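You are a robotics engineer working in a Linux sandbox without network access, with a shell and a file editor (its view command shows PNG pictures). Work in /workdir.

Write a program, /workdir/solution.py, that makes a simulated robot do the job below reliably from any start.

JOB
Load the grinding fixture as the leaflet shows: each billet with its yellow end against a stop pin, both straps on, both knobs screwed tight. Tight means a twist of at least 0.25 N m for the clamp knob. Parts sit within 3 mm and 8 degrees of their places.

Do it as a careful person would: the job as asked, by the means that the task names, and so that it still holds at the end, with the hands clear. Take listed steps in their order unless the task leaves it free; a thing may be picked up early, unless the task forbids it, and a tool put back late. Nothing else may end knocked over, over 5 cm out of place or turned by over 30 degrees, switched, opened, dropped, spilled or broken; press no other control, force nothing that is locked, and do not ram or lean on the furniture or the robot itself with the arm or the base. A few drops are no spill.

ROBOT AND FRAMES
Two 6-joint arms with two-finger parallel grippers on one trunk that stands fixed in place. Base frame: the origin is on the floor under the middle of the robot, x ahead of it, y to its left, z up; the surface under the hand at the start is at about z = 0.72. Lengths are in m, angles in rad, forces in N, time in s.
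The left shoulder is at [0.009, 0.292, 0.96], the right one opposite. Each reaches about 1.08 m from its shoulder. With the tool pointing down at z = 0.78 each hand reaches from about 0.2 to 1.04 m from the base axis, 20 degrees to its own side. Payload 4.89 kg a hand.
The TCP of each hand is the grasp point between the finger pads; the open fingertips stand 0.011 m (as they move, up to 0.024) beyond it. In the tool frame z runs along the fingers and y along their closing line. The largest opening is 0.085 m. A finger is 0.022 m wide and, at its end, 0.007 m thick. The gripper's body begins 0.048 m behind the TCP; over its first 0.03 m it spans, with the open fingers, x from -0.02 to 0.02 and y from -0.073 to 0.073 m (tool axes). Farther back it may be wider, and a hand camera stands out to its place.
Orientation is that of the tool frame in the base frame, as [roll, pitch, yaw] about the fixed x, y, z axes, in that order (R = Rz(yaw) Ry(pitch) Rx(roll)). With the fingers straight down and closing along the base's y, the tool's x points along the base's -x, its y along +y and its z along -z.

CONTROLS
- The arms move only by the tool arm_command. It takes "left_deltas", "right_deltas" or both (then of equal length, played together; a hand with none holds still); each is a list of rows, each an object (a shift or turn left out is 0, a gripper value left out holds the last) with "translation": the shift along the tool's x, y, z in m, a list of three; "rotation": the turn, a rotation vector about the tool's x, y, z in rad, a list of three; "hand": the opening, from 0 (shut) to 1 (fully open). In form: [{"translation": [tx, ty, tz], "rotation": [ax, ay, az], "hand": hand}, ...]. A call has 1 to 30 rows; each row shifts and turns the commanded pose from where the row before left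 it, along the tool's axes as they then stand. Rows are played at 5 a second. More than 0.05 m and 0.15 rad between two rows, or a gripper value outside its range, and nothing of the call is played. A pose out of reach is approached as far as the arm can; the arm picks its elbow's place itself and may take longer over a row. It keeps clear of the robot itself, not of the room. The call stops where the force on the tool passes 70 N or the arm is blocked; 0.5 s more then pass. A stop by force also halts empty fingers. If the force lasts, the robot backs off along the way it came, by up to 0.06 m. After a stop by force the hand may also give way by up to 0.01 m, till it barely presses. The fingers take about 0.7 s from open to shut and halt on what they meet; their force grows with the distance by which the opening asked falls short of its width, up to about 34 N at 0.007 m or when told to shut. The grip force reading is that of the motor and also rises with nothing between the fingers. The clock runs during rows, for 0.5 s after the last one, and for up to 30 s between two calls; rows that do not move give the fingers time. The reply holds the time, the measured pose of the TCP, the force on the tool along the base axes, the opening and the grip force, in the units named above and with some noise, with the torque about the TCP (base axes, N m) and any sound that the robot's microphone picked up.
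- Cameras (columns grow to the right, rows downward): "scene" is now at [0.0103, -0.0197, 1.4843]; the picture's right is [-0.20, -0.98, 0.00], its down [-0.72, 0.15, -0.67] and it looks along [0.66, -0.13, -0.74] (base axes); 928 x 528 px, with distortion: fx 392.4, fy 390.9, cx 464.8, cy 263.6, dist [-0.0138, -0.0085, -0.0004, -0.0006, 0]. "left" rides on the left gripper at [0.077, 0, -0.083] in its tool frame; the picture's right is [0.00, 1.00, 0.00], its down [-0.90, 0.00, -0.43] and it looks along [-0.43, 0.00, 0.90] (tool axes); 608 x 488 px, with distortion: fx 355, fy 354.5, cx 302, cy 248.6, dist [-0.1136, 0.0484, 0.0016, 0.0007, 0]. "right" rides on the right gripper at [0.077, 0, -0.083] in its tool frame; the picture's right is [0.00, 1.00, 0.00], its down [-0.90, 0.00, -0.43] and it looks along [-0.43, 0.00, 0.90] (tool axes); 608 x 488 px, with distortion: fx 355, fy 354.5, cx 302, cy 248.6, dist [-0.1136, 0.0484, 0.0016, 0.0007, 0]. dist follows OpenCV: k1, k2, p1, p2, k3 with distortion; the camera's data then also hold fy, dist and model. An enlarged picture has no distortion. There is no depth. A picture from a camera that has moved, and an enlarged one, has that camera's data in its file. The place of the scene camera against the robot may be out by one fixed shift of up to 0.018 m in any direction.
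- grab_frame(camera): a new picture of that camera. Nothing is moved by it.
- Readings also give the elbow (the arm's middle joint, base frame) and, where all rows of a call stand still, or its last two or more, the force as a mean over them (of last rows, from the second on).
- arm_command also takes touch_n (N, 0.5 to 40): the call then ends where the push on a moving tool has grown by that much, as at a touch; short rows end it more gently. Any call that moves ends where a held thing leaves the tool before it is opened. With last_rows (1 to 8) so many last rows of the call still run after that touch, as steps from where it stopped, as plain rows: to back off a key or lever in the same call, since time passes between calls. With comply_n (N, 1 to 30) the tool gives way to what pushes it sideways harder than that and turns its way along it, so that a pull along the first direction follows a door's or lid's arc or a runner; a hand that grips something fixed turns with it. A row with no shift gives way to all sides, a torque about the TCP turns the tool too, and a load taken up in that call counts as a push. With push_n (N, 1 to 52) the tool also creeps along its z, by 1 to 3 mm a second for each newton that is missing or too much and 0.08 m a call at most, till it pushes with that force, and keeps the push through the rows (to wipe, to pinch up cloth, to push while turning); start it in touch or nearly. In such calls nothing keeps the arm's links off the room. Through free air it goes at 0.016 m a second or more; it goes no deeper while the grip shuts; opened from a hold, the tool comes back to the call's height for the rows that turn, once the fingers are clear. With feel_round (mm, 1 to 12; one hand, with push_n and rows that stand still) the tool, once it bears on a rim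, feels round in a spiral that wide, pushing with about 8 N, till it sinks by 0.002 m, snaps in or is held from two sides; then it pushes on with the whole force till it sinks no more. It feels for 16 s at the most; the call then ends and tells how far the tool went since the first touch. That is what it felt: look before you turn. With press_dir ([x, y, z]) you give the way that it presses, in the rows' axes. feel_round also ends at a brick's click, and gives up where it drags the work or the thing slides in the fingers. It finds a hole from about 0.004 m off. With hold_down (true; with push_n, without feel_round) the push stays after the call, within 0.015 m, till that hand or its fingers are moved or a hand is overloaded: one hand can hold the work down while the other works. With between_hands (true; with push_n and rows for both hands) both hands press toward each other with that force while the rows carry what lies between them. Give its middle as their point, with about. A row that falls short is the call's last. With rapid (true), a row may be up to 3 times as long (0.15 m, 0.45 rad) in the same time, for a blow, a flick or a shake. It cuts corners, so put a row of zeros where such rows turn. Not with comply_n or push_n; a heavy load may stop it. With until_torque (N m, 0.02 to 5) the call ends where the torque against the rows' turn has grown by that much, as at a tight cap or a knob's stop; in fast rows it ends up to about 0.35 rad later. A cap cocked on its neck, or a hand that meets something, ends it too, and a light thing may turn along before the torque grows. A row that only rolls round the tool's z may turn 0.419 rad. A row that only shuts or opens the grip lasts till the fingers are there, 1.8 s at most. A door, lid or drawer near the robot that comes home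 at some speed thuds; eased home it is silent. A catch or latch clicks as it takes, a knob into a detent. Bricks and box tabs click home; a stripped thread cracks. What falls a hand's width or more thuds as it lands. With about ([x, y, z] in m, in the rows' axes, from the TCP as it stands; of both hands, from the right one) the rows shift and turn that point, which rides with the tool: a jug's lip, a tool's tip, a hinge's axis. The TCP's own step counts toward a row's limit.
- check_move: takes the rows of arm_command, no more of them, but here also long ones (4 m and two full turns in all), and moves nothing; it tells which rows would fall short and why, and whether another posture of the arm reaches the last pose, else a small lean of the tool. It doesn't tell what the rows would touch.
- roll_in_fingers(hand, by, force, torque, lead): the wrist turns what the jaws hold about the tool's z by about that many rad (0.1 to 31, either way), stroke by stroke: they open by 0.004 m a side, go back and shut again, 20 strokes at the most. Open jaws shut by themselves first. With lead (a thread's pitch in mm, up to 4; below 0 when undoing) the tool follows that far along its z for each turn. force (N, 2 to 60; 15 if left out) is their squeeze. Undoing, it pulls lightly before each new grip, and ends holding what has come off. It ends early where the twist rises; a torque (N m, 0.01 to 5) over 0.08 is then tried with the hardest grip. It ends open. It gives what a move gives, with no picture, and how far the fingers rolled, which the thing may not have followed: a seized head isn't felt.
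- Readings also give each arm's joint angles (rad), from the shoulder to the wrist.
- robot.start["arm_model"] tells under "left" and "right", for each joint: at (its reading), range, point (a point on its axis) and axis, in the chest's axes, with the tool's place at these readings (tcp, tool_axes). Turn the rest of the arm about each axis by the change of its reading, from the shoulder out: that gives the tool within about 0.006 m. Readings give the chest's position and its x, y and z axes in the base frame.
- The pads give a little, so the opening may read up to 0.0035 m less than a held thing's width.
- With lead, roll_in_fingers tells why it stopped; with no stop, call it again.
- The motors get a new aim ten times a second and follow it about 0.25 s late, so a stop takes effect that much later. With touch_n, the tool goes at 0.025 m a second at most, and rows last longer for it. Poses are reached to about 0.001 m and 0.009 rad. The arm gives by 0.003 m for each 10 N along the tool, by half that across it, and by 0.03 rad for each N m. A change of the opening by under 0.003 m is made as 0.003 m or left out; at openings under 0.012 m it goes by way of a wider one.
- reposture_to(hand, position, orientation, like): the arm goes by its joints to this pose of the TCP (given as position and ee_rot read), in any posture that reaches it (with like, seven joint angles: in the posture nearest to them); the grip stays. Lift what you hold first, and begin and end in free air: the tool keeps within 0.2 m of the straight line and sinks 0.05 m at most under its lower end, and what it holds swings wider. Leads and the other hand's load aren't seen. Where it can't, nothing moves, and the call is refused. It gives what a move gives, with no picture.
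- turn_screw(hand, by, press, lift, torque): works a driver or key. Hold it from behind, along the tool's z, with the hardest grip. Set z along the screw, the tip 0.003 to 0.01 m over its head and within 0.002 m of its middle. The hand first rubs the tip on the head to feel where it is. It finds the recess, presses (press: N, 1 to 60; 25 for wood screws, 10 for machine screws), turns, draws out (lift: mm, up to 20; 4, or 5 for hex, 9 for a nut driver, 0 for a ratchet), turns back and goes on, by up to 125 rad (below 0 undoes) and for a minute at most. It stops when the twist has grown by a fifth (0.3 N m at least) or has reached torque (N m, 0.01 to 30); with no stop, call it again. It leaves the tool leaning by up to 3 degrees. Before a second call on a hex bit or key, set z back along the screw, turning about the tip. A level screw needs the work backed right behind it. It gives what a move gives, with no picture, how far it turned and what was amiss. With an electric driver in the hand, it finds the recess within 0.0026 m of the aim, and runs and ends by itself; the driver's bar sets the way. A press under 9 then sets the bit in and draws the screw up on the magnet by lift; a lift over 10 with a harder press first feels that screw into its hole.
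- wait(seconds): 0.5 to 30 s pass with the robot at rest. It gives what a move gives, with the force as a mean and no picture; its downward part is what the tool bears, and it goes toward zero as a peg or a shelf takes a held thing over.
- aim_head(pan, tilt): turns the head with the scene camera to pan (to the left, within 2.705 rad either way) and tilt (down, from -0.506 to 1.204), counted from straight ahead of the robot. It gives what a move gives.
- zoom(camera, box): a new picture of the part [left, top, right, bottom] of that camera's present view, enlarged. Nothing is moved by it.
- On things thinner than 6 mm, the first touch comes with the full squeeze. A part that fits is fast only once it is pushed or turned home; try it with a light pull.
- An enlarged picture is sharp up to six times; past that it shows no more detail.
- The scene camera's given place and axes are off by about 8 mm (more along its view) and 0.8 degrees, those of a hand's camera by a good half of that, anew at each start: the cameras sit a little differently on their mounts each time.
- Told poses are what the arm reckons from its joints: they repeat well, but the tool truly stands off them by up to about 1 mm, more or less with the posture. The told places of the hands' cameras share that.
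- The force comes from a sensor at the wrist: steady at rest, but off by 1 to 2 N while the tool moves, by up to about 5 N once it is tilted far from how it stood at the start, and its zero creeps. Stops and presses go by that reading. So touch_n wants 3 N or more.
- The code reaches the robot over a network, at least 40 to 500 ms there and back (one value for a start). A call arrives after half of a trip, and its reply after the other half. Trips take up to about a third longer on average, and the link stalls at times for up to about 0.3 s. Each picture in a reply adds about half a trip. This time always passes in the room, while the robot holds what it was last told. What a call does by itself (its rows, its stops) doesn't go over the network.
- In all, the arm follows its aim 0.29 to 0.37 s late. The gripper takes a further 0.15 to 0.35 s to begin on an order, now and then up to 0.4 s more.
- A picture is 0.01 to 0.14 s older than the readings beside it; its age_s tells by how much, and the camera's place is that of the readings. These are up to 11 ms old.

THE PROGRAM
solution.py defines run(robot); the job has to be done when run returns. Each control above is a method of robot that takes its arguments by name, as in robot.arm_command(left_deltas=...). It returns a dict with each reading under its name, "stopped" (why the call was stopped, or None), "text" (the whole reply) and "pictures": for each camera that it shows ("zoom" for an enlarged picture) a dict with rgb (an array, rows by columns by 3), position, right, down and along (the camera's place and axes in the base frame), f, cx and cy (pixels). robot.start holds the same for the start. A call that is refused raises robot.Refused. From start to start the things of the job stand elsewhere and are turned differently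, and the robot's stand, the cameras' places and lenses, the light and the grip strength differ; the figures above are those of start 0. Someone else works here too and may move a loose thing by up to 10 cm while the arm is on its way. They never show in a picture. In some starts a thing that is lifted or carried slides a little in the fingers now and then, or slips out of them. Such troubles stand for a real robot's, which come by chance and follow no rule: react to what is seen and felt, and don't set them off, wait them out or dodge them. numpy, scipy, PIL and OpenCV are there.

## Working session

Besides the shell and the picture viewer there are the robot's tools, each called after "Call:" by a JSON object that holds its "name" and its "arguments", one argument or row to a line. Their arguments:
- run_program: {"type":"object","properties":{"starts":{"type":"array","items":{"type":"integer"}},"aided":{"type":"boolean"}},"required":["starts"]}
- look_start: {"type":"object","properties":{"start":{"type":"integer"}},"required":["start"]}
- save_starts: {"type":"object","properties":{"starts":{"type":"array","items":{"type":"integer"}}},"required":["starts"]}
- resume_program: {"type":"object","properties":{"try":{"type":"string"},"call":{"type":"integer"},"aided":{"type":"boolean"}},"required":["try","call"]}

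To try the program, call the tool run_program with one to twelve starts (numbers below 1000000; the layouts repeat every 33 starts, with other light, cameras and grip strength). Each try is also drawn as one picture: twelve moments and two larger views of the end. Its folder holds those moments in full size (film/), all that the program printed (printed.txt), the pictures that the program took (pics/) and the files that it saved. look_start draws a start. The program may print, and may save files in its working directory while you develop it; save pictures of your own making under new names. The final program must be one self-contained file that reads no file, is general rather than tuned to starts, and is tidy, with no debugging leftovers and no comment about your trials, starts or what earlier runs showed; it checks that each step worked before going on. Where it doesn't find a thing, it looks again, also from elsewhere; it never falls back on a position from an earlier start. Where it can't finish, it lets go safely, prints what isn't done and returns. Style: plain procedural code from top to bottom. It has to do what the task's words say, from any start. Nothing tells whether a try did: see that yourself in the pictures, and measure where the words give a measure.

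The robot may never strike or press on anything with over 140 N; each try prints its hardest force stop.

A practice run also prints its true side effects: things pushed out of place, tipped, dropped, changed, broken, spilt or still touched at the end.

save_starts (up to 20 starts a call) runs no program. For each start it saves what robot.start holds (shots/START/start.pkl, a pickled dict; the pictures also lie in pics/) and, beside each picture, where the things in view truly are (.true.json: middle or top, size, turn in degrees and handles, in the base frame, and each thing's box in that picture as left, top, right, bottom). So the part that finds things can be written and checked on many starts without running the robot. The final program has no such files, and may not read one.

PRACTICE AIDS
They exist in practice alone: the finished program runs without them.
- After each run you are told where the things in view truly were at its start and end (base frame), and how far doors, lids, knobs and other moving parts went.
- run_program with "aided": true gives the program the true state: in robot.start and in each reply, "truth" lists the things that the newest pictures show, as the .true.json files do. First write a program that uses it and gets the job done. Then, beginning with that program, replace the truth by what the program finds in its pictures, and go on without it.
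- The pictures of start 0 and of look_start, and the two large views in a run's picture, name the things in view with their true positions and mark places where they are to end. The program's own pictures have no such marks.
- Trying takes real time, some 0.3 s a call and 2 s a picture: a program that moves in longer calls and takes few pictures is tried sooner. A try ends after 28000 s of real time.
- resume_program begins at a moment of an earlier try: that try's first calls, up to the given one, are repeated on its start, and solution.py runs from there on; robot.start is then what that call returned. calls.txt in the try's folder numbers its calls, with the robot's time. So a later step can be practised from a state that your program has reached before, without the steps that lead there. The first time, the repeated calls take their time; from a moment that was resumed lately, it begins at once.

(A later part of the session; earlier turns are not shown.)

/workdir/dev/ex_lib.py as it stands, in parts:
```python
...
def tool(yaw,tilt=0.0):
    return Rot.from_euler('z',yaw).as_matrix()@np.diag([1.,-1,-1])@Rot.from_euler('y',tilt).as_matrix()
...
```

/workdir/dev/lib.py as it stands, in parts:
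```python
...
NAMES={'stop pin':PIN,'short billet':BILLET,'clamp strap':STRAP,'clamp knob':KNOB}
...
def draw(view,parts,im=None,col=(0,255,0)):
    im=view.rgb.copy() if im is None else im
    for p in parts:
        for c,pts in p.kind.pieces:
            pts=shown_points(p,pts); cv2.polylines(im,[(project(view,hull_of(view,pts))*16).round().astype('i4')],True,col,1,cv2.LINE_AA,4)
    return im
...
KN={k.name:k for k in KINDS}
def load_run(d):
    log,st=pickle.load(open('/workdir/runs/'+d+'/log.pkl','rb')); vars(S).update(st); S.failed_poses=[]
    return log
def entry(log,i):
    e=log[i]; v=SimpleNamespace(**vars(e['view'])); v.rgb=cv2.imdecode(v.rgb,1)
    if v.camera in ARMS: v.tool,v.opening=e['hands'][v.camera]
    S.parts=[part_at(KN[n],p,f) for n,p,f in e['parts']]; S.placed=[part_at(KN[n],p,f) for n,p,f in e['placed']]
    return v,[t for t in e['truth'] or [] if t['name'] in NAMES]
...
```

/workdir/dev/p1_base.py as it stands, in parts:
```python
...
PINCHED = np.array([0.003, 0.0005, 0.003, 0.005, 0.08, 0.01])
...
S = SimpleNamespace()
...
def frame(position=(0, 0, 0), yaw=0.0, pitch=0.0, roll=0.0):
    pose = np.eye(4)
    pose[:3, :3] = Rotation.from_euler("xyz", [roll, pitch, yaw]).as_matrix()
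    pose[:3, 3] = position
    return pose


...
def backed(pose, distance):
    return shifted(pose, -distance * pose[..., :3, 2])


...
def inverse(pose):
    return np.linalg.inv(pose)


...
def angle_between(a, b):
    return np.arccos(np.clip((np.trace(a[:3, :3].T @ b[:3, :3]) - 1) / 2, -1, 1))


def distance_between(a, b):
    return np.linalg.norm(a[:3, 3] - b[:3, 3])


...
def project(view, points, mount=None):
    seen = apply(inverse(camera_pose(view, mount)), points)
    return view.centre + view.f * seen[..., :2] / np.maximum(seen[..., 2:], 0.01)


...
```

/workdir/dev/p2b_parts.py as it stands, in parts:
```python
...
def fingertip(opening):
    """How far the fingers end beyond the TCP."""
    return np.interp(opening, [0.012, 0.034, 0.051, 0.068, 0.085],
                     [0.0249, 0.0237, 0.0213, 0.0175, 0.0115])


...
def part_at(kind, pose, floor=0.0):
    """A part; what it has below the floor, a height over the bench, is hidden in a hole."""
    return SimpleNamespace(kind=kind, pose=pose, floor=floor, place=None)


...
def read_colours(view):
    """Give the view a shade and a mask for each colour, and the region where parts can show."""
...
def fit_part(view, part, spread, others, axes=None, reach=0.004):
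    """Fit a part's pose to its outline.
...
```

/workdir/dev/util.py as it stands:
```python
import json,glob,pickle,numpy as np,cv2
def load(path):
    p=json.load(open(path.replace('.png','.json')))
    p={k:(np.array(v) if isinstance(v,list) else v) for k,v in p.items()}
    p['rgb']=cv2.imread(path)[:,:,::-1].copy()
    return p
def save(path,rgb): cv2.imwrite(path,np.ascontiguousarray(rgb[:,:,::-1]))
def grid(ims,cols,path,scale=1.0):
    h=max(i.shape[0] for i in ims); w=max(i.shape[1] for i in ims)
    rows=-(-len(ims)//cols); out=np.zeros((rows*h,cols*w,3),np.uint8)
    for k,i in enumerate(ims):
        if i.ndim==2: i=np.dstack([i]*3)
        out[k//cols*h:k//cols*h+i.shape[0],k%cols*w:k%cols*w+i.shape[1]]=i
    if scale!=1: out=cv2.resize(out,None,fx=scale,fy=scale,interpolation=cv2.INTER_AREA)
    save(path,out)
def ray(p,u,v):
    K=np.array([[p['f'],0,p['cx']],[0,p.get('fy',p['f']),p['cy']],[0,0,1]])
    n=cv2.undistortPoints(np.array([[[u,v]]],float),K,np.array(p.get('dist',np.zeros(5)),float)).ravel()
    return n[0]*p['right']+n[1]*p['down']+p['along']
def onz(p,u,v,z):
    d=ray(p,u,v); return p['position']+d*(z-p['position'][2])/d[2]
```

```bash
cd /workdir/dev && cat p2a_solids.py p3_arms.py p4_plan.py; cat x_debug.py; ls /workdir/runs | tail -30
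```

```text
# ---------------------------------------------------------------- solid things

def box(pose, xs, ys, zs):
    """A box as the transform into its own frame and its half sizes."""
    limits = np.array([xs, ys, zs], float)
    return inverse(pose @ frame(limits.mean(axis=1))), np.abs(limits[:, 1] - limits[:, 0]) / 2


def distance_to(points, boxes):
    """The distance from each point to the nearest box; negative inside one."""
    into, half = (np.array(column) for column in zip(*boxes))
    x, y, z = (np.abs(points @ into[:, axis, :3].T + into[:, axis, 3]) - half[:, axis]
               for axis in range(3))
    outside = np.sqrt(np.maximum(x, 0) ** 2 + np.maximum(y, 0) ** 2 + np.maximum(z, 0) ** 2)
    return (outside + np.minimum(np.maximum(np.maximum(x, y), z), 0)).min(axis=-1)


def lift_over(points, boxes, room):
    """How far each point has to rise, or may sink, to be just that much room above the boxes."""
    into, half = (np.array(column) for column in zip(*boxes))
    enters, leaves = -np.inf, np.inf
    for axis in range(3):
        rate = into[:, axis, 2] + 1e-9
        middle = -(points @ into[:, axis, :3].T + into[:, axis, 3]) / rate
        reach = (half[:, axis] + room) / np.abs(rate)
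        enters, leaves = np.maximum(enters, middle - reach), np.minimum(leaves, middle + reach)
    return np.where(enters < leaves, leaves, -np.inf).max(axis=-1)


def boxes_of(part):
    return [box(part.pose @ frame(yaw=yaw), *limits) for yaw, *limits in part.kind.boxes]


def solids(parts, bench=True, studs=True):
    """Boxes for the bench, the wall, what stands fixed on the bench, and the given parts."""
    slope = np.arctan2(LEAFLET_FACE[2, 2], LEAFLET_FACE[2, 1])
    boxes = [box(S.fixture, (-2, 2), (0.45, 0.6), (0, 2)),
             box(S.fixture, (-PLATE_HALF, PLATE_HALF), (PLATE_FRONT, PLATE_BACK), (0, PLATE_TOP)),
             box(S.fixture, (-0.155, 0.155), (0.004, 0.034), (0, 0.01)),
             box(S.rack, (-0.088, 0.088), (-0.016, 0.016), (0, RACK_TOP)),
             box(S.leaflet @ frame(roll=slope), (-0.21, 0.21), (0, 0.3), (-0.08, 0))]
    boxes += [box(S.fixture, (x + side * 0.0175, x + side * 0.0205), (-0.027, 0.0235), (0, RIB_TOP))
              for x in LANES for side in (-1, 1)]
    if bench:
        boxes.append(box(S.fixture, (-2, 2), (-2, 2), (-0.1, 0)))
    if studs:
        boxes += [box(S.fixture, (x - 0.005, x + 0.005), (-0.005, 0.005), (0, STUD_TOP))
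                  for x in STUDS]
    return boxes + [one for part in parts for one in boxes_of(part)]


# ---------------------------------------------------------------- reach and room

def arm_state(arm, poses):
    """For tool poses: the stretch of the arm, the roll of its last joint, and its wrist joints."""
    side = 1 if arm == "left" else -1
    shoulder = SHOULDERS[arm]
    across, along = poses[..., :3, 0], poses[..., :3, 2]
    sixth = poses[..., :3, 3] - 0.242 * along
    out = (sixth - shoulder) @ [1, 1j, 0]
    heading = np.angle(out) + side * np.arcsin(np.minimum(0.134 / np.abs(out), 1))
    hinge = np.stack([-np.sin(heading), np.cos(heading), np.zeros_like(heading)], axis=-1)
    link = np.cross(along, hinge)
    link /= np.linalg.norm(link, axis=-1, keepdims=True)
    fifth = sixth - 0.1 * link
    fourth = fifth + side * 0.127 * hinge
    roll = np.arctan2((np.cross(across, link) * along).sum(axis=-1), -(link * across).sum(axis=-1))
    wrist = np.stack([sixth, fifth, fourth, 0.8 * fourth + 0.2 * shoulder], axis=-2)
    return SimpleNamespace(stretch=np.linalg.norm(fourth - shoulder, axis=-1), roll=roll,
                           wrist=wrist)


def within_reach(arm, poses, spare=0.004):
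    state = arm_state(arm, poses)
    return (state.stretch < FULL_STRETCH - spare) & (state.stretch > 0.3) & (abs(state.roll) < 2.88)


def finger_pieces(opening):
    """Points on one finger's pad, its back, and its links, in the tool's frame."""
    half, tip = opening / 2, fingertip(opening)
    pieces = (([-0.011, 0, 0.011], [0, 0.007], [0, 0.012, 0.025, 0.037]),
              ([-0.0075, 0.0075], [0.007, 0.0135], [0.006, 0.018, 0.03]),
              ([-0.0135, 0, 0.0135], [0.002, 0.016, 0.03], [0.042, 0.055]))
    return [corners(xs, half + np.array(ys), tip - np.array(zs)) for xs, ys, zs in pieces]


def hand_points(opening):
    """Points on the outside of fingers, gripper and camera, in the tool's frame."""
    palm = corners([-0.02, 0, 0.02], [0.006, 0.02, 0.035, opening / 2 + 0.03], [-0.048, -0.078])
    side = np.vstack([*finger_pieces(opening), palm])
    return np.vstack([side, side * [1, -1, 1],
                      *[circle(0.04, z, 12) for z in (-0.08, -0.12, -0.16, -0.2)],
                      corners([0.067, 0.093], [-0.013, 0, 0.013], [-0.084, -0.11]),
                      corners([-0.054], [-0.02, 0, 0.02], [-0.08, -0.12])])


def riding(poses, points):
    return points @ poses[:, :3, :3].transpose(0, 2, 1) + poses[:, None, :3, 3]


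def hand_room(arm, poses, opening, boxes):
    """For each tool pose, the least distance from the hand and the wrist to the boxes."""
    return np.minimum(distance_to(riding(poses, hand_points(opening)), boxes).min(axis=1),
                      distance_to(arm_state(arm, poses).wrist, boxes).min(axis=1) - WRIST_RADIUS)


def least_heights(arm, poses, points, boxes, room):
    """For each tool pose, the height at which the wrist and the tool's points clear the boxes."""
    wrist = lift_over(arm_state(arm, poses).wrist, boxes, room + WRIST_RADIUS).max(axis=1)
    lift = np.maximum(lift_over(riding(poses, points), boxes, room).max(axis=1), wrist)
    return np.minimum(poses[:, 2, 3] + lift, CEILING)


# ---------------------------------------------------------------- moving

def tool_pose(arm):
    roll, pitch, yaw = S.reply[arm + "_ee_rot"]
    return frame(S.reply[arm + "_position"], yaw, pitch, roll)


def width_of(arm):
    return S.reply[arm + "_width"]


def note(arm, reply, aim=None):
    """Keep a reply's readings, and the commanded pose where the tool has really got to it."""
    S.reply, S.aim[arm] = reply, aim
    here = tool_pose(arm)
    if aim is None or distance_between(aim, here) > 0.0012 or angle_between(aim, here) > 0.012:
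        S.aim[arm] = here
    return reply["stopped"]


def path_between(arm, start, goal, step=0.04):
    """Poses on a line, drawn in where the arm is too short, turning as the last joint allows."""
    turn = wrapped(yaw_of(goal) - yaw_of(start))
    roll = arm_state(arm, goal).roll - arm_state(arm, start).roll
    turn -= 2 * np.pi * np.round((turn + roll) / (2 * np.pi))
    lean = Rotation.from_matrix((inverse(start) @ frame(yaw=-turn) @ goal)[:3, :3]).as_rotvec()
    count = int(max(distance_between(start, goal) / step,
                    (abs(turn) + np.linalg.norm(lean)) / 0.14)) + 1
    path = []
    for share in np.arange(1, count + 1) / count:
        pose = frame(yaw=turn * share) @ start @ nudge(np.r_[0, 0, 0, lean * share])
        pose[:3, 3] = start[:3, 3] + share * (goal[:3, 3] - start[:3, 3])
        while arm_state(arm, pose).stretch > FULL_STRETCH:
            pose[:2, 3] += 0.002 * (SHOULDERS[arm] - pose[:3, 3])[:2]
        path.append(pose)
    return path


def follow(arm, path, opening=None, **options):
    """Move the tool through the poses; gives the reason for a stop, or None."""
    rows = []
    for before, pose in zip([S.aim[arm]] + path, path):
        step = inverse(before) @ pose
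        rows.append({"translation": step[:3, 3].tolist(),
                     "rotation": Rotation.from_matrix(step[:3, :3]).as_rotvec().tolist()})
    if opening is not None:
        rows[0]["hand"] = min(opening / FULL_OPENING, 1.0)
    for first in range(0, len(rows), 30):
        reply = S.robot.arm_command(**{arm + "_deltas": rows[first:first + 30]}, **options)
        if reply["stopped"]:
            break
    return note(arm, reply, None if reply["stopped"] or "push_n" in options else path[-1])


def go(arm, *goals, step=0.04, opening=None):
    """Move through free air, in straight lines from goal to goal."""
    path = [pose for start, goal in zip((S.aim[arm],) + goals, goals)
            for pose in path_between(arm, start, goal, step)]
    stopped = follow(arm, path, opening)
    if stopped or distance_between(tool_pose(arm), goals[-1]) > 0.012:
        raise Trouble(f"the {arm} hand didn't get where it should ({stopped})")


def go_gently(arm, goal, touch=4.0, step=0.004):
    """Move slowly, up to a touch; tells how far short of the goal the tool has stayed."""
    follow(arm, path_between(arm, S.aim[arm], goal, step), touch_n=touch)
    return distance_between(tool_pose(arm), goal)


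def set_fingers(arm, opening):
    rows = [{"hand": opening / FULL_OPENING}]
    note(arm, S.robot.arm_command(**{arm + "_deltas": rows}), S.aim[arm])
    return width_of(arm)


def raised(pose, height):
    return shifted(pose, UP * max(height - pose[2, 3], 0))


def travel(arm, goal, opening):
    """Take an empty hand up, across and down, high over parts that may stand anywhere by now."""
    start = S.aim[arm]
    path = np.array([start] + path_between(arm, start, goal, 0.01))
    points = hand_points(max(opening, width_of(arm)))
    boxes = solids(S.parts) + [box(S.fixture, (-2, 2), (-2, 2), (0, TALLEST_PART))]
    height = least_heights(arm, path, points, boxes, 0.025).max()
    go(arm, raised(start, height), raised(goal, height), goal, opening=opening)


def low_route(arm, goal, points, boxes):
    """A way to the goal that stays close over the bench, going round things rather than over them.

    The lower a part is carried, the less far it falls if it slips out of the fingers.
    """
    start, best, best_cost = S.aim[arm], None, np.inf
    direct = path_between(arm, start, goal, 0.015)
    grid = corners(np.arange(-0.35, 0.4, 0.05), np.arange(-0.17, 0.12, 0.04), [0])
    bends = np.vstack([direct[len(direct) // 2][:2, 3], apply(S.fixture, grid)[:, :2]])
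    legs = np.linalg.norm(bends[:, None] - [start[:2, 3], goal[:2, 3]], axis=2) + 1e-6
    for index in np.argsort(legs.sum(axis=1))[:40]:
        bend = direct[int((len(direct) - 1) * legs[index, 0] / legs[index].sum())].copy()
        bend[:2, 3] = bends[index]
        path = np.array([start] + path_between(arm, start, bend, 0.015)
                        + path_between(arm, bend, goal, 0.015))
        path[:, 2, 3] = maximum_filter1d(least_heights(arm, path, points, boxes, 0.012), 3)
        path = np.array([start, *path, goal])
        steps = np.linalg.norm(np.diff(path[:, :3, 3], axis=0), axis=1)
        falls = riding(path, points)[:, :, 2].min(axis=1) - BENCH_Z
        cost = steps @ (falls[1:] + falls[:-1] + 0.01) + (arm_state(arm, path).stretch < 0.28).any()
        if cost < best_cost:
            best, best_cost = path[1:], cost
    return best


def park(arm):
    """Take an empty hand up and aside, out of the head camera's view of the bench."""
    goal = tool_frame(PARKING[arm], np.pi)
    if distance_between(S.aim[arm], goal) > 0.01:
        if S.fixture is None:
            go(arm, raised(S.aim[arm], goal[2, 3]), goal)
        else:
            travel(arm, goal, width_of(arm))


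def park_both():
    for arm in ARMS:
        park(arm)


# ---------------------------------------------------------------- looking

def look(camera, window=None):
    """A picture without distortion of all that the camera sees, or of a window in it."""
    height, width = S.robot.start["pictures"][camera]["rgb"].shape[:2]
    window = np.clip((0, 0, width, height) if window is None else window, 0, [width, height] * 2)
    reply = S.robot.zoom(camera=camera, box=[int(edge) for edge in window])
    view = view_of(camera, reply["pictures"]["zoom"])
    if camera in ARMS:
        view.tool, view.opening = tool_pose(camera), width_of(camera)
    return view


def look_at(points):
    """An enlarged picture, by the head camera, of the region that holds the points."""
    pixels = project(S.overview, points)
    return look("scene", np.r_[pixels.min(axis=0) - 8, pixels.max(axis=0) + 8])


def viewpoints(arm, point, distance, count):
    """Poses, as unlike as can be, from which the hand's camera looks at the point."""
    found = []
    for tilt in (0.0, -0.3, 0.3):
        for yaw in np.arange(0, 2 * np.pi, np.pi / 12):
            pose = tool_frame((0, 0, 0), yaw, tilt)
            found.append(shifted(pose, point - apply(pose, CAMERA_AT + distance * CAMERA_ALONG)))
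    found = np.array(found)
    found = found[within_reach(arm, found) & (np.abs(arm_state(arm, found).roll) < 1.9)
                  & (hand_room(arm, found, FULL_OPENING, solids(S.parts)) > 0.04)]
    chosen = sorted(found, key=lambda pose: abs(arm_state(arm, pose).roll) - 9 * pose[2, 3])[:1]
    while 0 < len(chosen) < count:
        chosen.append(max(found, key=lambda pose: min(angle_between(pose, c) for c in chosen)))
    return sorted(chosen, key=lambda pose: arm_state(arm, pose).roll)


def find_fixture():
    """Find the fixture, the leaflet and the pin rack with the head camera."""
    for pan, tilt in ((0.0, 0.85), (0.4, 0.8), (-0.4, 0.8)):
        S.reply = S.robot.aim_head(pan=pan, tilt=tilt)
        S.overview = look("scene")
        middle = at_height(S.overview, S.overview.centre, BENCH_Z)
        view = look_at(middle + corners([-0.2, 0.4], [-0.45, 0.45], [0]))
        guess = seek_fixture(view, middle + (0.08, 0, 0), 0.5, np.radians(np.arange(-177, -1, 3)))
        closer = look_at(apply(guess, FIXTURE_BOUNDS))
        pose, mount, share = fit_fixture([closer], [guess], [0.03, 0.03, 0.0005, 0.1])
        if share > 0.55:
            S.fixture, S.mount["scene"] = pose, mount
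            return closer
    raise Trouble("the fixture wasn't found")


def find_neighbours():
    view = look_at(apply(S.fixture, corners([-0.4, 0.4], [0.0, 0.4], [0, 0.27])))
    S.leaflet = seek_bright_face(view, LEAFLET_FACE, S.fixture @ frame([0, 0.19, 0]),
                                 (0.16, 0.1, 0.3))
    S.rack = seek_bright_face(view, RACK_FACE, S.fixture @ frame([0.26, 0.08, 0]),
                              (0.06, 0.06, 0.0))


def calibrate(arm):
    """Measure the hand camera's place on its mount, and the fixture as this arm reckons it."""
    centre = apply(S.fixture, [0, 0.02, PLATE_TOP])
    for distance in (0.27, 0.32, 0.36):
        views, guesses = [], []
        for pose in viewpoints(arm, centre, distance, 5):
            travel(arm, pose, FULL_OPENING)
            views.append(look(arm))
            guesses.append(seek_fixture(views[-1], centre, 0.2,
                                        yaw_of(S.fixture) + np.arange(-3, 4) * 0.02))
        if views:
            pose, mount, share = fit_fixture(views, guesses, [0.03, 0.03, 0.0005, 0.1])
            if share > 0.45:
                S.fixture_for[arm], S.mount[arm] = pose, mount
                return
    raise Trouble(f"the {arm} camera didn't make out the fixture")


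def set_up():
    park_both()
    view = find_fixture()
    seeming = S.fixture
    find_neighbours()
    for arm in ARMS:
        calibrate(arm)
        park(arm)
    S.fixture = S.fixture_for["right"]
    _, S.mount["scene"], _ = fit_fixture([view], [seeming], [1e-5] * 4, S.fixture)
    find_neighbours()


# ---------------------------------------------------------------- planning

def points_down(poses):
    """Whether the tool is steep enough, and its fingers level enough, to work on the bench."""
    return (poses[..., 2, 2] < -0.55) & (np.abs(poses[..., 2, 1]) < 0.3)


def reach_costs(arm, poses):
    """What each tool pose costs: more near a limit or where it has failed, infinite if unusable."""
    state = arm_state(arm, poses)
    costs = 0.25 * np.abs(state.roll) + 30 * np.maximum(state.stretch - 0.78, 0)
    costs += 10 * np.maximum(poses[..., 2, 2] + 0.64, 0)
    for failed in S.failed_poses:
        difference = (poses - failed) * [0.05, 0.05, 0.05, 1]
        costs += 1.0 * (np.linalg.norm(difference, axis=(-2, -1)) < 0.015)
    usable = within_reach(arm, poses) & within_reach(arm, shifted(poses, 0.035 * UP), 0.0)
    return np.where(usable & points_down(poses), costs, np.inf)


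def best_pose(arm, poses, opening, boxes, extra=0.0):
    """The cost and the index of the cheapest of the poses that leave the hand room."""
    costs = reach_costs(arm, poses) + extra
    best = np.argsort(costs)[:min(24, np.isfinite(costs).sum())]
    if len(best) == 0:
        return np.inf, 0
    room = np.minimum(hand_room(arm, poses[best], opening, boxes),
                      hand_room(arm, backed(poses[best], 0.03), opening, boxes))
    costs = costs[best] + np.where(room > 0.0005, 200 * np.maximum(0.006 - room, 0), np.inf)
    return costs.min(), best[costs.argmin()]


def all_but(part):
    return [other for other in S.parts if other is not part]


def plan_pick(arm, part, grip):
    """The best way to take the part with that grip; hold is the part's pose in the tool's frame."""
    poses = part.pose @ part.kind.alike @ grip.pose
    cost, index = best_pose(arm, poses, grip.opening, solids(all_but(part)))
    return SimpleNamespace(cost=cost + grip.cost, arm=arm, part=part, grip=grip, pick=poses[index],
                           hold=inverse(part.kind.alike[index] @ grip.settled))


def plan_put(plan, targets, place=None, extra=0.0):
    """The plan, completed by the cheapest of the targets: a place in the fixture, or free spots."""
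    poses = (targets[:, None] @ plan.part.kind.alike).reshape(-1, 4, 4)
    cost, index = best_pose(plan.arm, poses @ inverse(plan.hold), plan.grip.width + RELEASE,
                            solids(all_but(plan.part)),
                            np.repeat(extra, len(poses) // np.size(extra)))
    return SimpleNamespace(**{**vars(plan), "cost": plan.cost + cost, "target": poses[index],
                              "place": place})


def plan_place(plan, place):
    """The plan, completed by that place; it is no good while another loose part lies there."""
    target = S.fixture_for[plan.arm] @ plan.part.kind.places[place]
    blocked = any(distance_to(apply(target, plan.part.kind.body), boxes_of(other)).min() < 0.002
                  for other in all_but(plan.part)
                  if other.place is None and distance_between(other.pose, target) < 0.1)
    return plan_put(plan, target[None], place, np.inf if blocked else 0.0)


def cheapest(plans):
    return min((plan for plan in plans if plan.cost < np.inf), key=lambda plan: plan.cost,
               default=None)


def free_spots(part):
    """Poses in which the part can rest on the open bench in front of the fixture."""
    points = corners(np.arange(-0.3, 0.37, 0.03), [-0.17, -0.135, -0.1], [0])
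    room = distance_to(apply(S.fixture, points), solids(all_but(part), bench=False))
    points, spots = points[room > 0.065], []
    for rest, period in part.kind.rests:
        height = -apply(rest, part.kind.body)[:, 2].min()
        spots += [S.fixture @ frame(point + height * UP, yaw) @ rest for point in points
                  for yaw in np.arange(0, period + 1e-6, np.pi / 12)]
    return np.array(spots)


def spot_costs(spots, start):
    """Spots cost more the farther away they are, and near the edge for a part that may topple."""
    toward_edge = -0.1 - apply(inverse(S.fixture), spots[:, :3, 3])[:, 1]
    return np.linalg.norm(spots[:, :3, 3] - start, axis=1) + 20 * toward_edge * ~is_upright(spots)


def onward_costs(part, spots, vacant):
    """For each spot, the cost of getting the part from there to one of the vacant places."""
    costs, boxes = np.where(is_upright(spots), 8.0, 25.0), solids(all_but(part))
    for arm in ARMS:
        for grip in part.kind.grips:
            if grip.seats:
                held = SimpleNamespace(cost=grip.cost, arm=arm, part=part, grip=grip,
                                       hold=inverse(grip.settled))
                onward = min(plan_place(held, place).cost for place in vacant)
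            elif not is_upright(spots).all():
                onward = grip.cost + (8.0 if points_down(grip.pose) else 14.0)
            else:
                continue
            poses = spots[:, None] @ part.kind.alike @ grip.pose
            totals = onward + reach_costs(arm, poses)
            better = np.flatnonzero(totals.min(axis=1) < costs - 0.1)
            poses = poses[better, totals[better].argmin(axis=1)]
            better = better[hand_room(arm, poses, grip.opening, boxes) > 0.003]
            costs[better] = totals[better].min(axis=1)
    return costs


def make_plan(parts, vacant):
    """The best next move: a part straight to a vacant place, or else to a spot on the way."""
    picks = [plan_pick(arm, part, grip) for part in parts for arm in ARMS
             for grip in part.kind.grips if grip.seats]
    best = cheapest(plan_place(pick, place) for pick in picks if pick.cost < np.inf
                    for place in vacant)
    if best is not None:
        return best
    for part in parts:
        spots = free_spots(part)
        extra = onward_costs(part, spots, vacant) + spot_costs(spots, part.pose[:3, 3])
        for grip in sorted(part.kind.grips, key=lambda grip: grip.cost):
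            if best is not None and grip.cost + extra.min() > best.cost:
                break
            picks = [plan_pick(arm, part, grip) for arm in ARMS]
            best = cheapest([plan_put(pick, spots, None, extra) for pick in picks
                             if pick.cost < np.inf] + [best] * (best is not None))
    return best


import pickle,time,os
_run=run; MAX_TROUBLES=12
def run(robot):
    t0=time.time(); log=[]; tr=open('trace.txt','w')
    def T(*a): print('%7.1f'%S.reply['time_s'],*a,file=tr,flush=True)
    def r4(x): return np.round(np.asarray(x,float),4).tolist()
    def fx(p): return r4(apply(inverse(S.fixture),p)) if S.fixture is not None else r4(p)
    NM={'stop pin':'stop pin','short billet':'billet','clamp strap':'strap','clamp knob':'knob'}
    ctx=['']; cnt=[0]; last=[None]
    class R:
        Refused=robot.Refused
        start=robot.start
        def __getattr__(s,n):
            f=getattr(robot,n)
            def g(**k):
                r=f(**k); cnt[0]+=1
                if n=='zoom':
                    v=view_of(k['camera'],r['pictures']['zoom']); rgb=v.rgb; v.rgb=cv2.imencode('.png',rgb)[1]
                    last[0]=r.get('truth')
                    log.append(dict(k=k,view=v,truth=r.get('truth'),hands={a:(tool_pose(a),width_of(a)) for a in ARMS},ctx=ctx[0],call=cnt[0],t=S.reply['time_s'],
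                        parts=[(p.kind.name,p.pose,p.floor) for p in S.parts],placed=[(p.kind.name,p.pose,p.floor) for p in S.placed],extra=ctx[1:]))
                    T('  #%d zoom[%d]'%(cnt[0],len(log)-1),k['camera'],ctx[0])
                elif n!='aim_head':
                    a=k.get('hand') or [x for x in ARMS if x+'_deltas' in k][0]
                    extra=[l for l in r['text'].split('\n') if l and not l.startswith(('left','right','chest','head','time','stopped','truth'))]
                    T('  #%d'%cnt[0],n[:4],a[0],len(k.get(a+'_deltas',[])),{x:y for x,y in k.items() if x in('touch_n','push_n','by')} or '',fx(r[a+'_position']),'F',r[a+'_ft_force'],'w',r[a+'_width'],(r['stopped'] or '')[:110],str(extra)[:200] if extra else '')
                return r
            return g
    def true_near(part):
        c=[t for t in (last[0] or []) if NM.get(t['name'])==part.kind.name]
        if not c: return ''
        t=min(c,key=lambda t:np.linalg.norm(np.array(t['centre'])-part.pose[:3,3]))
        return 'err %s yaw %s/%.0f tilt %s/%.0f'%(np.round((part.pose[:3,3]-t['centre'])*1000,1).tolist(),t['yaw'],np.degrees(yaw_of(part.pose)),t['tilt'],np.degrees(np.arccos(min(1,abs(part.pose[2,2])))))
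    def dp(p): return 'None' if p is None else '%s %s z%.2f sh %.2f fill %.2f %s'%(p.kind.name,fx(p.pose[:3,3]),p.pose[2,2],getattr(p,'share',0),getattr(p,'fill',0),true_near(p))
    def wrap(name,after=None,before=None):
        f=globals()[name]
        def g(*a,**k):
            old=ctx[:]; ctx[:]=[name]+(before(*a) or [] if before else [])
            try: r=f(*a,**k)
            except Trouble as e: T('TROUBLE in',name,e); raise
            finally: ctx[:]=old
            if after: after(r,*a)
            return r
        globals()[name]=g
    def dplan(p,*a):
        T('PLAN',None if p is None else (p.arm,p.part.kind.name,fx(p.part.pose[:3,3]),'->',p.place,fx(p.target[:3,3]),'cost %.1f'%p.cost,'tilt %.0f'%np.degrees(np.arccos(min(1,-p.pick[2,2]))),'skew %.0f'%np.degrees(angle_between(p.grip.pose,p.grip.settled)),'open %.3f'%p.grip.opening,'stretch %.3f'%arm_state(p.arm,p.pick).stretch))
    wrap('make_plan',dplan)
    wrap('survey',lambda r,k,*a:T('SURVEY',k.name,'filled',[p.place for p in known(k) if p.place is not None],'parts',len(S.parts),*['\n           %s '%p.place+dp(p) for p in known(k)]))
    wrap('measure',lambda r,a,p:T('  measure',dp(r),'moved %.4f'%distance_between(r.pose,p.pose)),lambda a,p:[p.kind.name,p.pose])
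    wrap('measure_hold',lambda r,p:T('  hold',r,dp(part_at(p.part.kind,tool_pose(p.arm)@p.hold)),'sh %.2f'%lastfit[0].share,'vs hold',r4((p.hold-ctx_hold[0])[:3,3]),'%.1f deg'%np.degrees(angle_between(p.hold,ctx_hold[0]))),
         lambda p:(ctx_hold.__setitem__(0,p.hold),[p.part.kind.name,p.hold,p.part.pose,p.grip.width])[1])
    ctx_hold=[None]; lastfit=[None]; _fp=fit_part
    def fp(*a,**k):
        lastfit[0]=_fp(*a,**k); return lastfit[0]
    globals()['fit_part']=fp
    wrap('lower',lambda r,p,*a:T('  lower',r,r4(offset_of(p))))
    wrap('slide_to_pin',lambda r,p:T('  slid',r4(offset_of(p))))
    wrap('search',lambda r,k:T('SEARCH done'))
    wrap('set_up',lambda r:T('SETUP',r4(S.fixture[:3,3]),r4(S.fixture_for['left'][:3,3]),r4([yaw_of(S.fixture),yaw_of(S.fixture_for['left'])])))
    for n in ('reach_for','carry','put_in_place','screw_down','let_go','tighten','set_aside'): wrap(n)
    class Enough(Exception): pass
    nt=[0]; import builtins
    def pr(*a):
        T('PRINT',*a); nt[0]+=1
        if nt[0]<4 or not a[0].startswith('Trying'): builtins.print(*a)
        if nt[0]>MAX_TROUBLES and a[0].startswith('Trying'): raise Enough()
    globals()['print']=lambda *a,**k: builtins.print(*a,**k) if k else pr(*a)
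    try: _run(R())
    except Enough: pass
    finally:
        pickle.dump((log,{k:v for k,v in vars(S).items() if k in('fixture','fixture_for','mount','leaflet','rack','overview')}),open('log.pkl','wb'))
        builtins.print('end sim %.0f real %.0f calls %d'%(S.reply['time_s'],time.time()-t0,cnt[0]))
025_start27
025_start28
025_start29
025_start30
025_start31
026_start1010
026_start10227
026_start11252
026_start2033
026_start3058
026_start32
026_start4081
026_start5107
026_start6129
026_start7155
026_start8178
026_start9204
027_start2033
029_start2033
029_start42
029_start45
029_start47
029_start48
029_start49
029_start52
029_start54
029_start56
029_start62
029_start65
029_start98
```

```bash
cd /workdir/dev && nproc && cat > t_slides2.py <<'EOF'
from lib import *
from multiprocessing import Pool
OLD=[(0,drop,swing) for swing in (0,-0.25,0.25,-0.5,0.5,-0.75,0.75) for drop in (0,0.007)]
NEW=OLD[:2]+[(s,d,0) for d in (0,0.007,0.014,0.021) for s in (0,-0.008,0.008) if (s,d) not in ((0,0),(0,0.007))]+OLD[2:]+[(0,0.014,sw) for sw in (-0.25,0.25,-0.5,0.5)]
def mh(v,kind,hold,others,width,SL):
    pads=backed(v.tool,0.01-fingertip(width)); ex=v.tool@hold; fits=[]
    for side,drop,swing in SL:
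        slid=pads@frame([side,0,drop],pitch=swing)@inverse(pads)@ex
        fits.append(fit_part(v,part_at(kind,slid),PINCHED,others,pads))
        if fits[-1].share>0.7: break
    seen=max(fits,key=evidence)
    shift,turn=distance_between(seen.pose,ex),angle_between(seen.pose,ex)
    if seen.share<0.6 or (shift<0.0012 and turn<0.05): return ex,seen.share,len(fits)
    return seen.pose,seen.share,len(fits)
def one(d):
    log=load_run(d); out=[]
    for i,e in enumerate(log):
        if e['ctx']!='measure_hold': continue
        v,T=entry(log,i); name,hold,pose,width=e['extra']; kind=KN[name]; read_colours(v)
        others=[p for p in S.parts if distance_between(p.pose,pose)>1e-6]
        tr=[t for t in T if NAMES[t['name']] is kind]
        if not tr: continue
        ex=v.tool@hold
        t=min(tr,key=lambda t:np.linalg.norm(t['centre']-ex[:3,3]))
        a=mh(v,kind,hold,others,width,OLD)
        b=a if a[2]<=2 else mh(v,kind,hold,others,width,NEW)
        err=lambda p:np.linalg.norm(p[:3,3]-t['centre'])*1000
        out.append((d,i,name,err(ex),err(a[0]),a[1],a[2],err(b[0]),b[1],b[2],t['tilt'],np.degrees(np.arccos(min(1,abs(b[0][2,2]))))))
    return out
if __name__=='__main__':
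    ds=[d.split('/')[-1] for d in sorted(glob.glob('/workdir/runs/02[349]_*'))]
    with Pool(4) as p: res=sum(p.map(one,ds),[])
    pickle.dump(res,open('/tmp/holds2.pkl','wb'))
    print(len(res))
    for r in res:
        if r[6]>2 or r[4]>3: print('%s %d %s exp %.1f | old %.1f sh %.2f n%d | new %.1f sh %.2f n%d tilt %s/%.0f'%r)
EOF
time OMP_NUM_THREADS=1 python t_slides2.py
```

```text
2
518
023_start17 44 billet exp 23.4 | old 23.4 sh 0.23 n14 | new 23.4 sh 0.57 n28 tilt 4/0
023_start19 44 billet exp 3.2 | old 3.2 sh 0.94 n1 | new 3.2 sh 0.94 n1 tilt 0/0
023_start19 53 billet exp 7.1 | old 9.7 sh 0.77 n3 | new 3.2 sh 0.74 n3 tilt 0/1
023_start41 74 knob exp 6.0 | old 3.3 sh 0.87 n1 | new 3.3 sh 0.87 n1 tilt 0/0
024_start33 18 stop pin exp 17.8 | old 17.8 sh 0.58 n14 | new 4.7 sh 0.80 n9 tilt 10/0
024_start33 19 stop pin exp 25.5 | old 13.8 sh 0.69 n14 | new 25.0 sh 0.63 n28 tilt 57/0
024_start33 20 stop pin exp 13.7 | old 10.7 sh 0.82 n1 | new 10.7 sh 0.82 n1 tilt 11/2
024_start33 56 billet exp 1.3 | old 3.3 sh 0.79 n1 | new 3.3 sh 0.79 n1 tilt 0/1
024_start33 60 billet exp 14.4 | old 3.4 sh 0.91 n2 | new 3.4 sh 0.91 n2 tilt 1/3
024_start33 65 billet exp 14.4 | old 3.6 sh 0.80 n2 | new 3.6 sh 0.80 n2 tilt 0/3
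024_start33 78 billet exp 2.4 | old 3.1 sh 0.73 n1 | new 3.1 sh 0.73 n1 tilt 0/2
024_start34 22 stop pin exp 0.5 | old 3.2 sh 0.73 n3 | new 9.8 sh 0.88 n5 tilt 0/4
024_start35 55 billet exp 8.5 | old 10.6 sh 0.71 n3 | new 2.0 sh 0.97 n5 tilt 1/0
024_start36 26 stop pin exp 1.5 | old 6.1 sh 0.81 n2 | new 6.1 sh 0.81 n2 tilt 0/2
024_start39 22 stop pin exp 1.2 | old 7.7 sh 0.71 n4 | new 8.3 sh 0.94 n5 tilt 0/5
024_start39 23 stop pin exp 8.2 | old 8.2 sh 0.77 n1 | new 8.2 sh 0.77 n1 tilt 11/0
024_start39 27 stop pin exp 2.1 | old 8.6 sh 0.71 n4 | new 9.3 sh 0.73 n5 tilt 0/3
024_start39 28 stop pin exp 8.5 | old 8.5 sh 0.80 n1 | new 8.5 sh 0.80 n1 tilt 13/0
024_start39 37 stop pin exp 1.2 | old 6.0 sh 0.89 n2 | new 6.0 sh 0.89 n2 tilt 1/3
024_start39 45 stop pin exp 1.4 | old 8.2 sh 0.95 n2 | new 8.2 sh 0.95 n2 tilt 1/3
024_start40 30 stop pin exp 3.2 | old 3.2 sh 1.00 n1 | new 3.2 sh 1.00 n1 tilt 0/0
024_start40 44 billet exp 3.2 | old 3.2 sh 0.96 n1 | new 3.2 sh 0.96 n1 tilt 0/0
024_start44 27 stop pin exp 2.0 | old 10.4 sh 0.87 n2 | new 10.4 sh 0.87 n2 tilt 1/11
024_start44 35 stop pin exp 1.3 | old 1.3 sh 0.47 n14 | new 11.2 sh 0.82 n5 tilt 180/1
024_start44 39 stop pin exp 0.6 | old 0.6 sh 0.52 n14 | new 15.5 sh 0.79 n7 tilt 179/7
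024_start44 69 strap exp 0.9 | old 2.9 sh 0.68 n14 | new 2.9 sh 0.68 n28 tilt 0/2
024_start46 31 stop pin exp 12.5 | old 4.3 sh 0.84 n2 | new 4.3 sh 0.84 n2 tilt 2/0
024_start46 35 stop pin exp 1.2 | old 4.9 sh 0.94 n2 | new 4.9 sh 0.94 n2 tilt 0/2
024_start50 75 knob exp 6.2 | old 3.4 sh 0.93 n1 | new 3.4 sh 0.93 n1 tilt 0/1
029_start2033 41 billet exp 15.0 | old 3.9 sh 0.87 n2 | new 3.9 sh 0.87 n2 tilt 0/3
029_start42 30 stop pin exp 2.1 | old 3.2 sh 1.00 n1 | new 3.2 sh 1.00 n1 tilt 0/1
029_start47 18 stop pin exp 1.2 | old 4.8 sh 0.72 n2 | new 4.8 sh 0.72 n2 tilt 0/2
029_start47 22 stop pin exp 1.5 | old 1.1 sh 0.67 n14 | new 10.3 sh 0.78 n5 tilt 0/5
029_start47 26 stop pin exp 0.9 | old 8.2 sh 0.72 n4 | new 9.9 sh 0.80 n5 tilt 1/5
029_start52 18 stop pin exp 0.7 | old 5.1 sh 0.73 n2 | new 5.1 sh 0.73 n2 tilt 0/2
029_start52 52 billet exp 12.1 | old 6.0 sh 0.75 n5 | new 0.8 sh 0.95 n5 tilt 4/6
029_start54 22 stop pin exp 1.1 | old 5.5 sh 0.84 n2 | new 5.5 sh 0.84 n2 tilt 0/2
029_start62 22 stop pin exp 1.5 | old 3.2 sh 1.00 n1 | new 3.2 sh 1.00 n1 tilt 0/2
029_start62 48 billet exp 0.8 | old 0.8 sh 0.64 n14 | new 0.8 sh 0.64 n28 tilt 0/0
029_start62 52 billet exp 16.9 | old 16.9 sh 0.46 n14 | new 16.9 sh 0.46 n28 tilt 0/0
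029_start62 53 billet exp 16.3 | old 16.3 sh 0.46 n14 | new 1.9 sh 0.69 n28 tilt 1/1
029_start62 54 billet exp 16.8 | old 16.8 sh 0.46 n14 | new 2.0 sh 0.61 n28 tilt 1/1
029_start62 55 billet exp 16.7 | old 11.9 sh 0.65 n14 | new 2.5 sh 0.97 n9 tilt 0/2
029_start62 59 billet exp 1.5 | old 8.9 sh 0.65 n14 | new 4.5 sh 0.72 n3 tilt 0/2
029_start62 63 billet exp 0.5 | old 4.4 sh 0.72 n3 | new 3.8 sh 0.77 n3 tilt 0/3
029_start62 73 strap exp 1.2 | old 1.2 sh 0.69 n14 | new 1.2 sh 0.69 n28 tilt 0/0
029_start65 22 stop pin exp 2.5 | old 9.8 sh 0.67 n14 | new 15.7 sh 0.75 n7 tilt 0/9
029_start65 23 stop pin exp 9.7 | old 9.7 sh 0.81 n1 | new 9.7 sh 0.81 n1 tilt 14/0
029_start65 27 stop pin exp 1.7 | old 5.0 sh 0.74 n2 | new 5.0 sh 0.74 n2 tilt 1/0
029_start98 22 stop pin exp 1.8 | old 3.9 sh 0.77 n2 | new 3.9 sh 0.77 n2 tilt 1/2
real	1m13.802s
user	1m57.989s
sys	0m2.081s
```

```bash
cd /workdir/dev && cat > t_slides3.py <<'EOF'
from lib import *
from t_slides2 import OLD,NEW
ims=[]
for d,i in [('024_start39',22),('024_start34',22),('029_start47',22),('029_start65',22),('024_start44',27),('024_start39',45),('024_start44',39),('024_start36',26),('029_start54',22)]:
    log=load_run(d); e=log[i]
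    v,T=entry(log,i); name,hold,pose,width=e['extra']; kind=KN[name]; read_colours(v)
    others=[p for p in S.parts if distance_between(p.pose,pose)>1e-6]
    pads=backed(v.tool,0.01-fingertip(width)); ex=v.tool@hold; fits=[]
    for side,drop,swing in OLD[:4]:
        slid=pads@frame([side,0,drop],pitch=swing)@inverse(pads)@ex
        fits.append(fit_part(v,part_at(kind,slid),PINCHED,others,pads))
    print(d,i,[(round(f.share,2),round(f.fill,2),((inverse(v.tool)@f.pose-hold)[:3,3]*1000).round(1).tolist()) for f in fits], 'hold',(hold[:3,3]*1000).round(1),hold[:3,2].round(2))
    im=draw(v,[part_at(kind,ex)],col=(0,255,0)); im=draw(v,[max(fits,key=evidence)],im,col=(255,0,0))
    c=project(v,ex[:3,3]).astype(int); 
    crop=cv2.getRectSubPix(im,(160,160),(float(c[0]),float(c[1])))
    ims.append(cv2.resize(crop,(400,400),interpolation=cv2.INTER_CUBIC))
cv2.imwrite('a.png',np.vstack([np.hstack(ims[k:k+3]) for k in (0,3,6)])[:,:,::-1])
EOF
python t_slides3.py
```

```text
024_start39 22 [(np.float64(0.63), np.float64(0.9), [-0.2, 0.2, 0.3]), (np.float64(0.62), np.float64(0.93), [-2.6, 0.2, 3.6]), (np.float64(0.64), np.float64(0.97), [-3.0, 0.1, -0.7]), (np.float64(0.71), np.float64(0.95), [-0.8, 0.3, 8.1])] hold [ 0.  -0.  26.9] [-0.  0. -1.]
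024_start34 22 [(np.float64(0.69), np.float64(0.95), [0.1, -0.1, -0.4]), (np.float64(0.67), np.float64(0.97), [-2.3, -0.1, 3.8]), (np.float64(0.73), np.float64(0.98), [-2.9, -0.1, -1.3]), (np.float64(0.73), np.float64(0.96), [-0.3, -0.2, 8.2])] hold [-0.  -0.  26.9] [ 0.  0. -1.]
029_start47 22 [(np.float64(0.67), np.float64(0.86), [1.2, -0.6, 0.3]), (np.float64(0.62), np.float64(0.83), [-1.3, -0.7, 4.5]), (np.float64(0.4), np.float64(0.88), [-2.7, -0.2, -0.3]), (np.float64(0.62), np.float64(0.86), [0.5, -0.6, 7.7])] hold [-0.  -0.  26.9] [ 0.  0. -1.]
029_start65 22 [(np.float64(0.44), np.float64(0.83), [-1.1, 0.3, -0.2]), (np.float64(0.31), np.float64(0.83), [-3.6, 0.3, 5.5]), (np.float64(0.29), np.float64(0.91), [-3.5, 0.1, -1.2]), (np.float64(0.67), np.float64(0.93), [-1.8, 0.7, 8.3])] hold [-0.  -0.  26.9] [ 0.  0. -1.]
024_start44 27 [(np.float64(0.6), np.float64(0.88), [-1.5, 0.3, -0.3]), (np.float64(0.87), np.float64(0.92), [-3.9, 0.5, 8.8]), (np.float64(0.43), np.float64(0.91), [-3.5, 0.1, -1.2]), (np.float64(0.84), np.float64(0.9), [-2.2, 0.4, 6.8])] hold [-0.  -0.  26.9] [ 0.  0. -1.]
024_start39 45 [(np.float64(0.66), np.float64(0.96), [-0.3, 0.2, 0.2]), (np.float64(0.95), np.float64(1.0), [-3.4, 0.4, 6.5]), (np.float64(0.97), np.float64(1.0), [0.2, 0.4, 1.1]), (np.float64(0.92), np.float64(0.99), [-2.3, 0.4, 6.6])] hold [-3.5  0.  26. ] [0.71 0.   0.71]
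024_start44 39 [(np.float64(0.55), np.float64(0.71), [0.1, 0.4, -0.4]), (np.float64(0.4), np.float64(0.74), [-2.4, 0.3, 4.6]), (np.float64(0.4), np.float64(0.81), [-3.7, 0.2, -1.0]), (np.float64(0.45), np.float64(0.79), [-0.6, 0.5, 7.7])] hold [ 0.  -0.  26.9] [ 0.  0. -1.]
024_start36 26 [(np.float64(0.49), np.float64(0.9), [-0.9, 0.4, -0.1]), (np.float64(0.81), np.float64(0.99), [-4.5, 0.8, 3.7]), (np.float64(0.53), np.float64(0.97), [-4.5, 0.3, -0.7]), (np.float64(0.67), np.float64(0.96), [-1.7, 0.5, 6.8])] hold [-0.  -0.  26.9] [ 0.  0. -1.]
029_start54 22 [(np.float64(0.68), np.float64(0.97), [-0.3, -0.5, -0.7]), (np.float64(0.84), np.float64(0.99), [-2.9, -0.6, 3.3]), (np.float64(0.57), np.float64(0.97), [-4.0, -0.3, -1.4]), (np.float64(0.79), np.float64(0.99), [-1.1, -0.8, 6.5])] hold [-0.  -0.  26.9] [ 0.  0. -1.]
```

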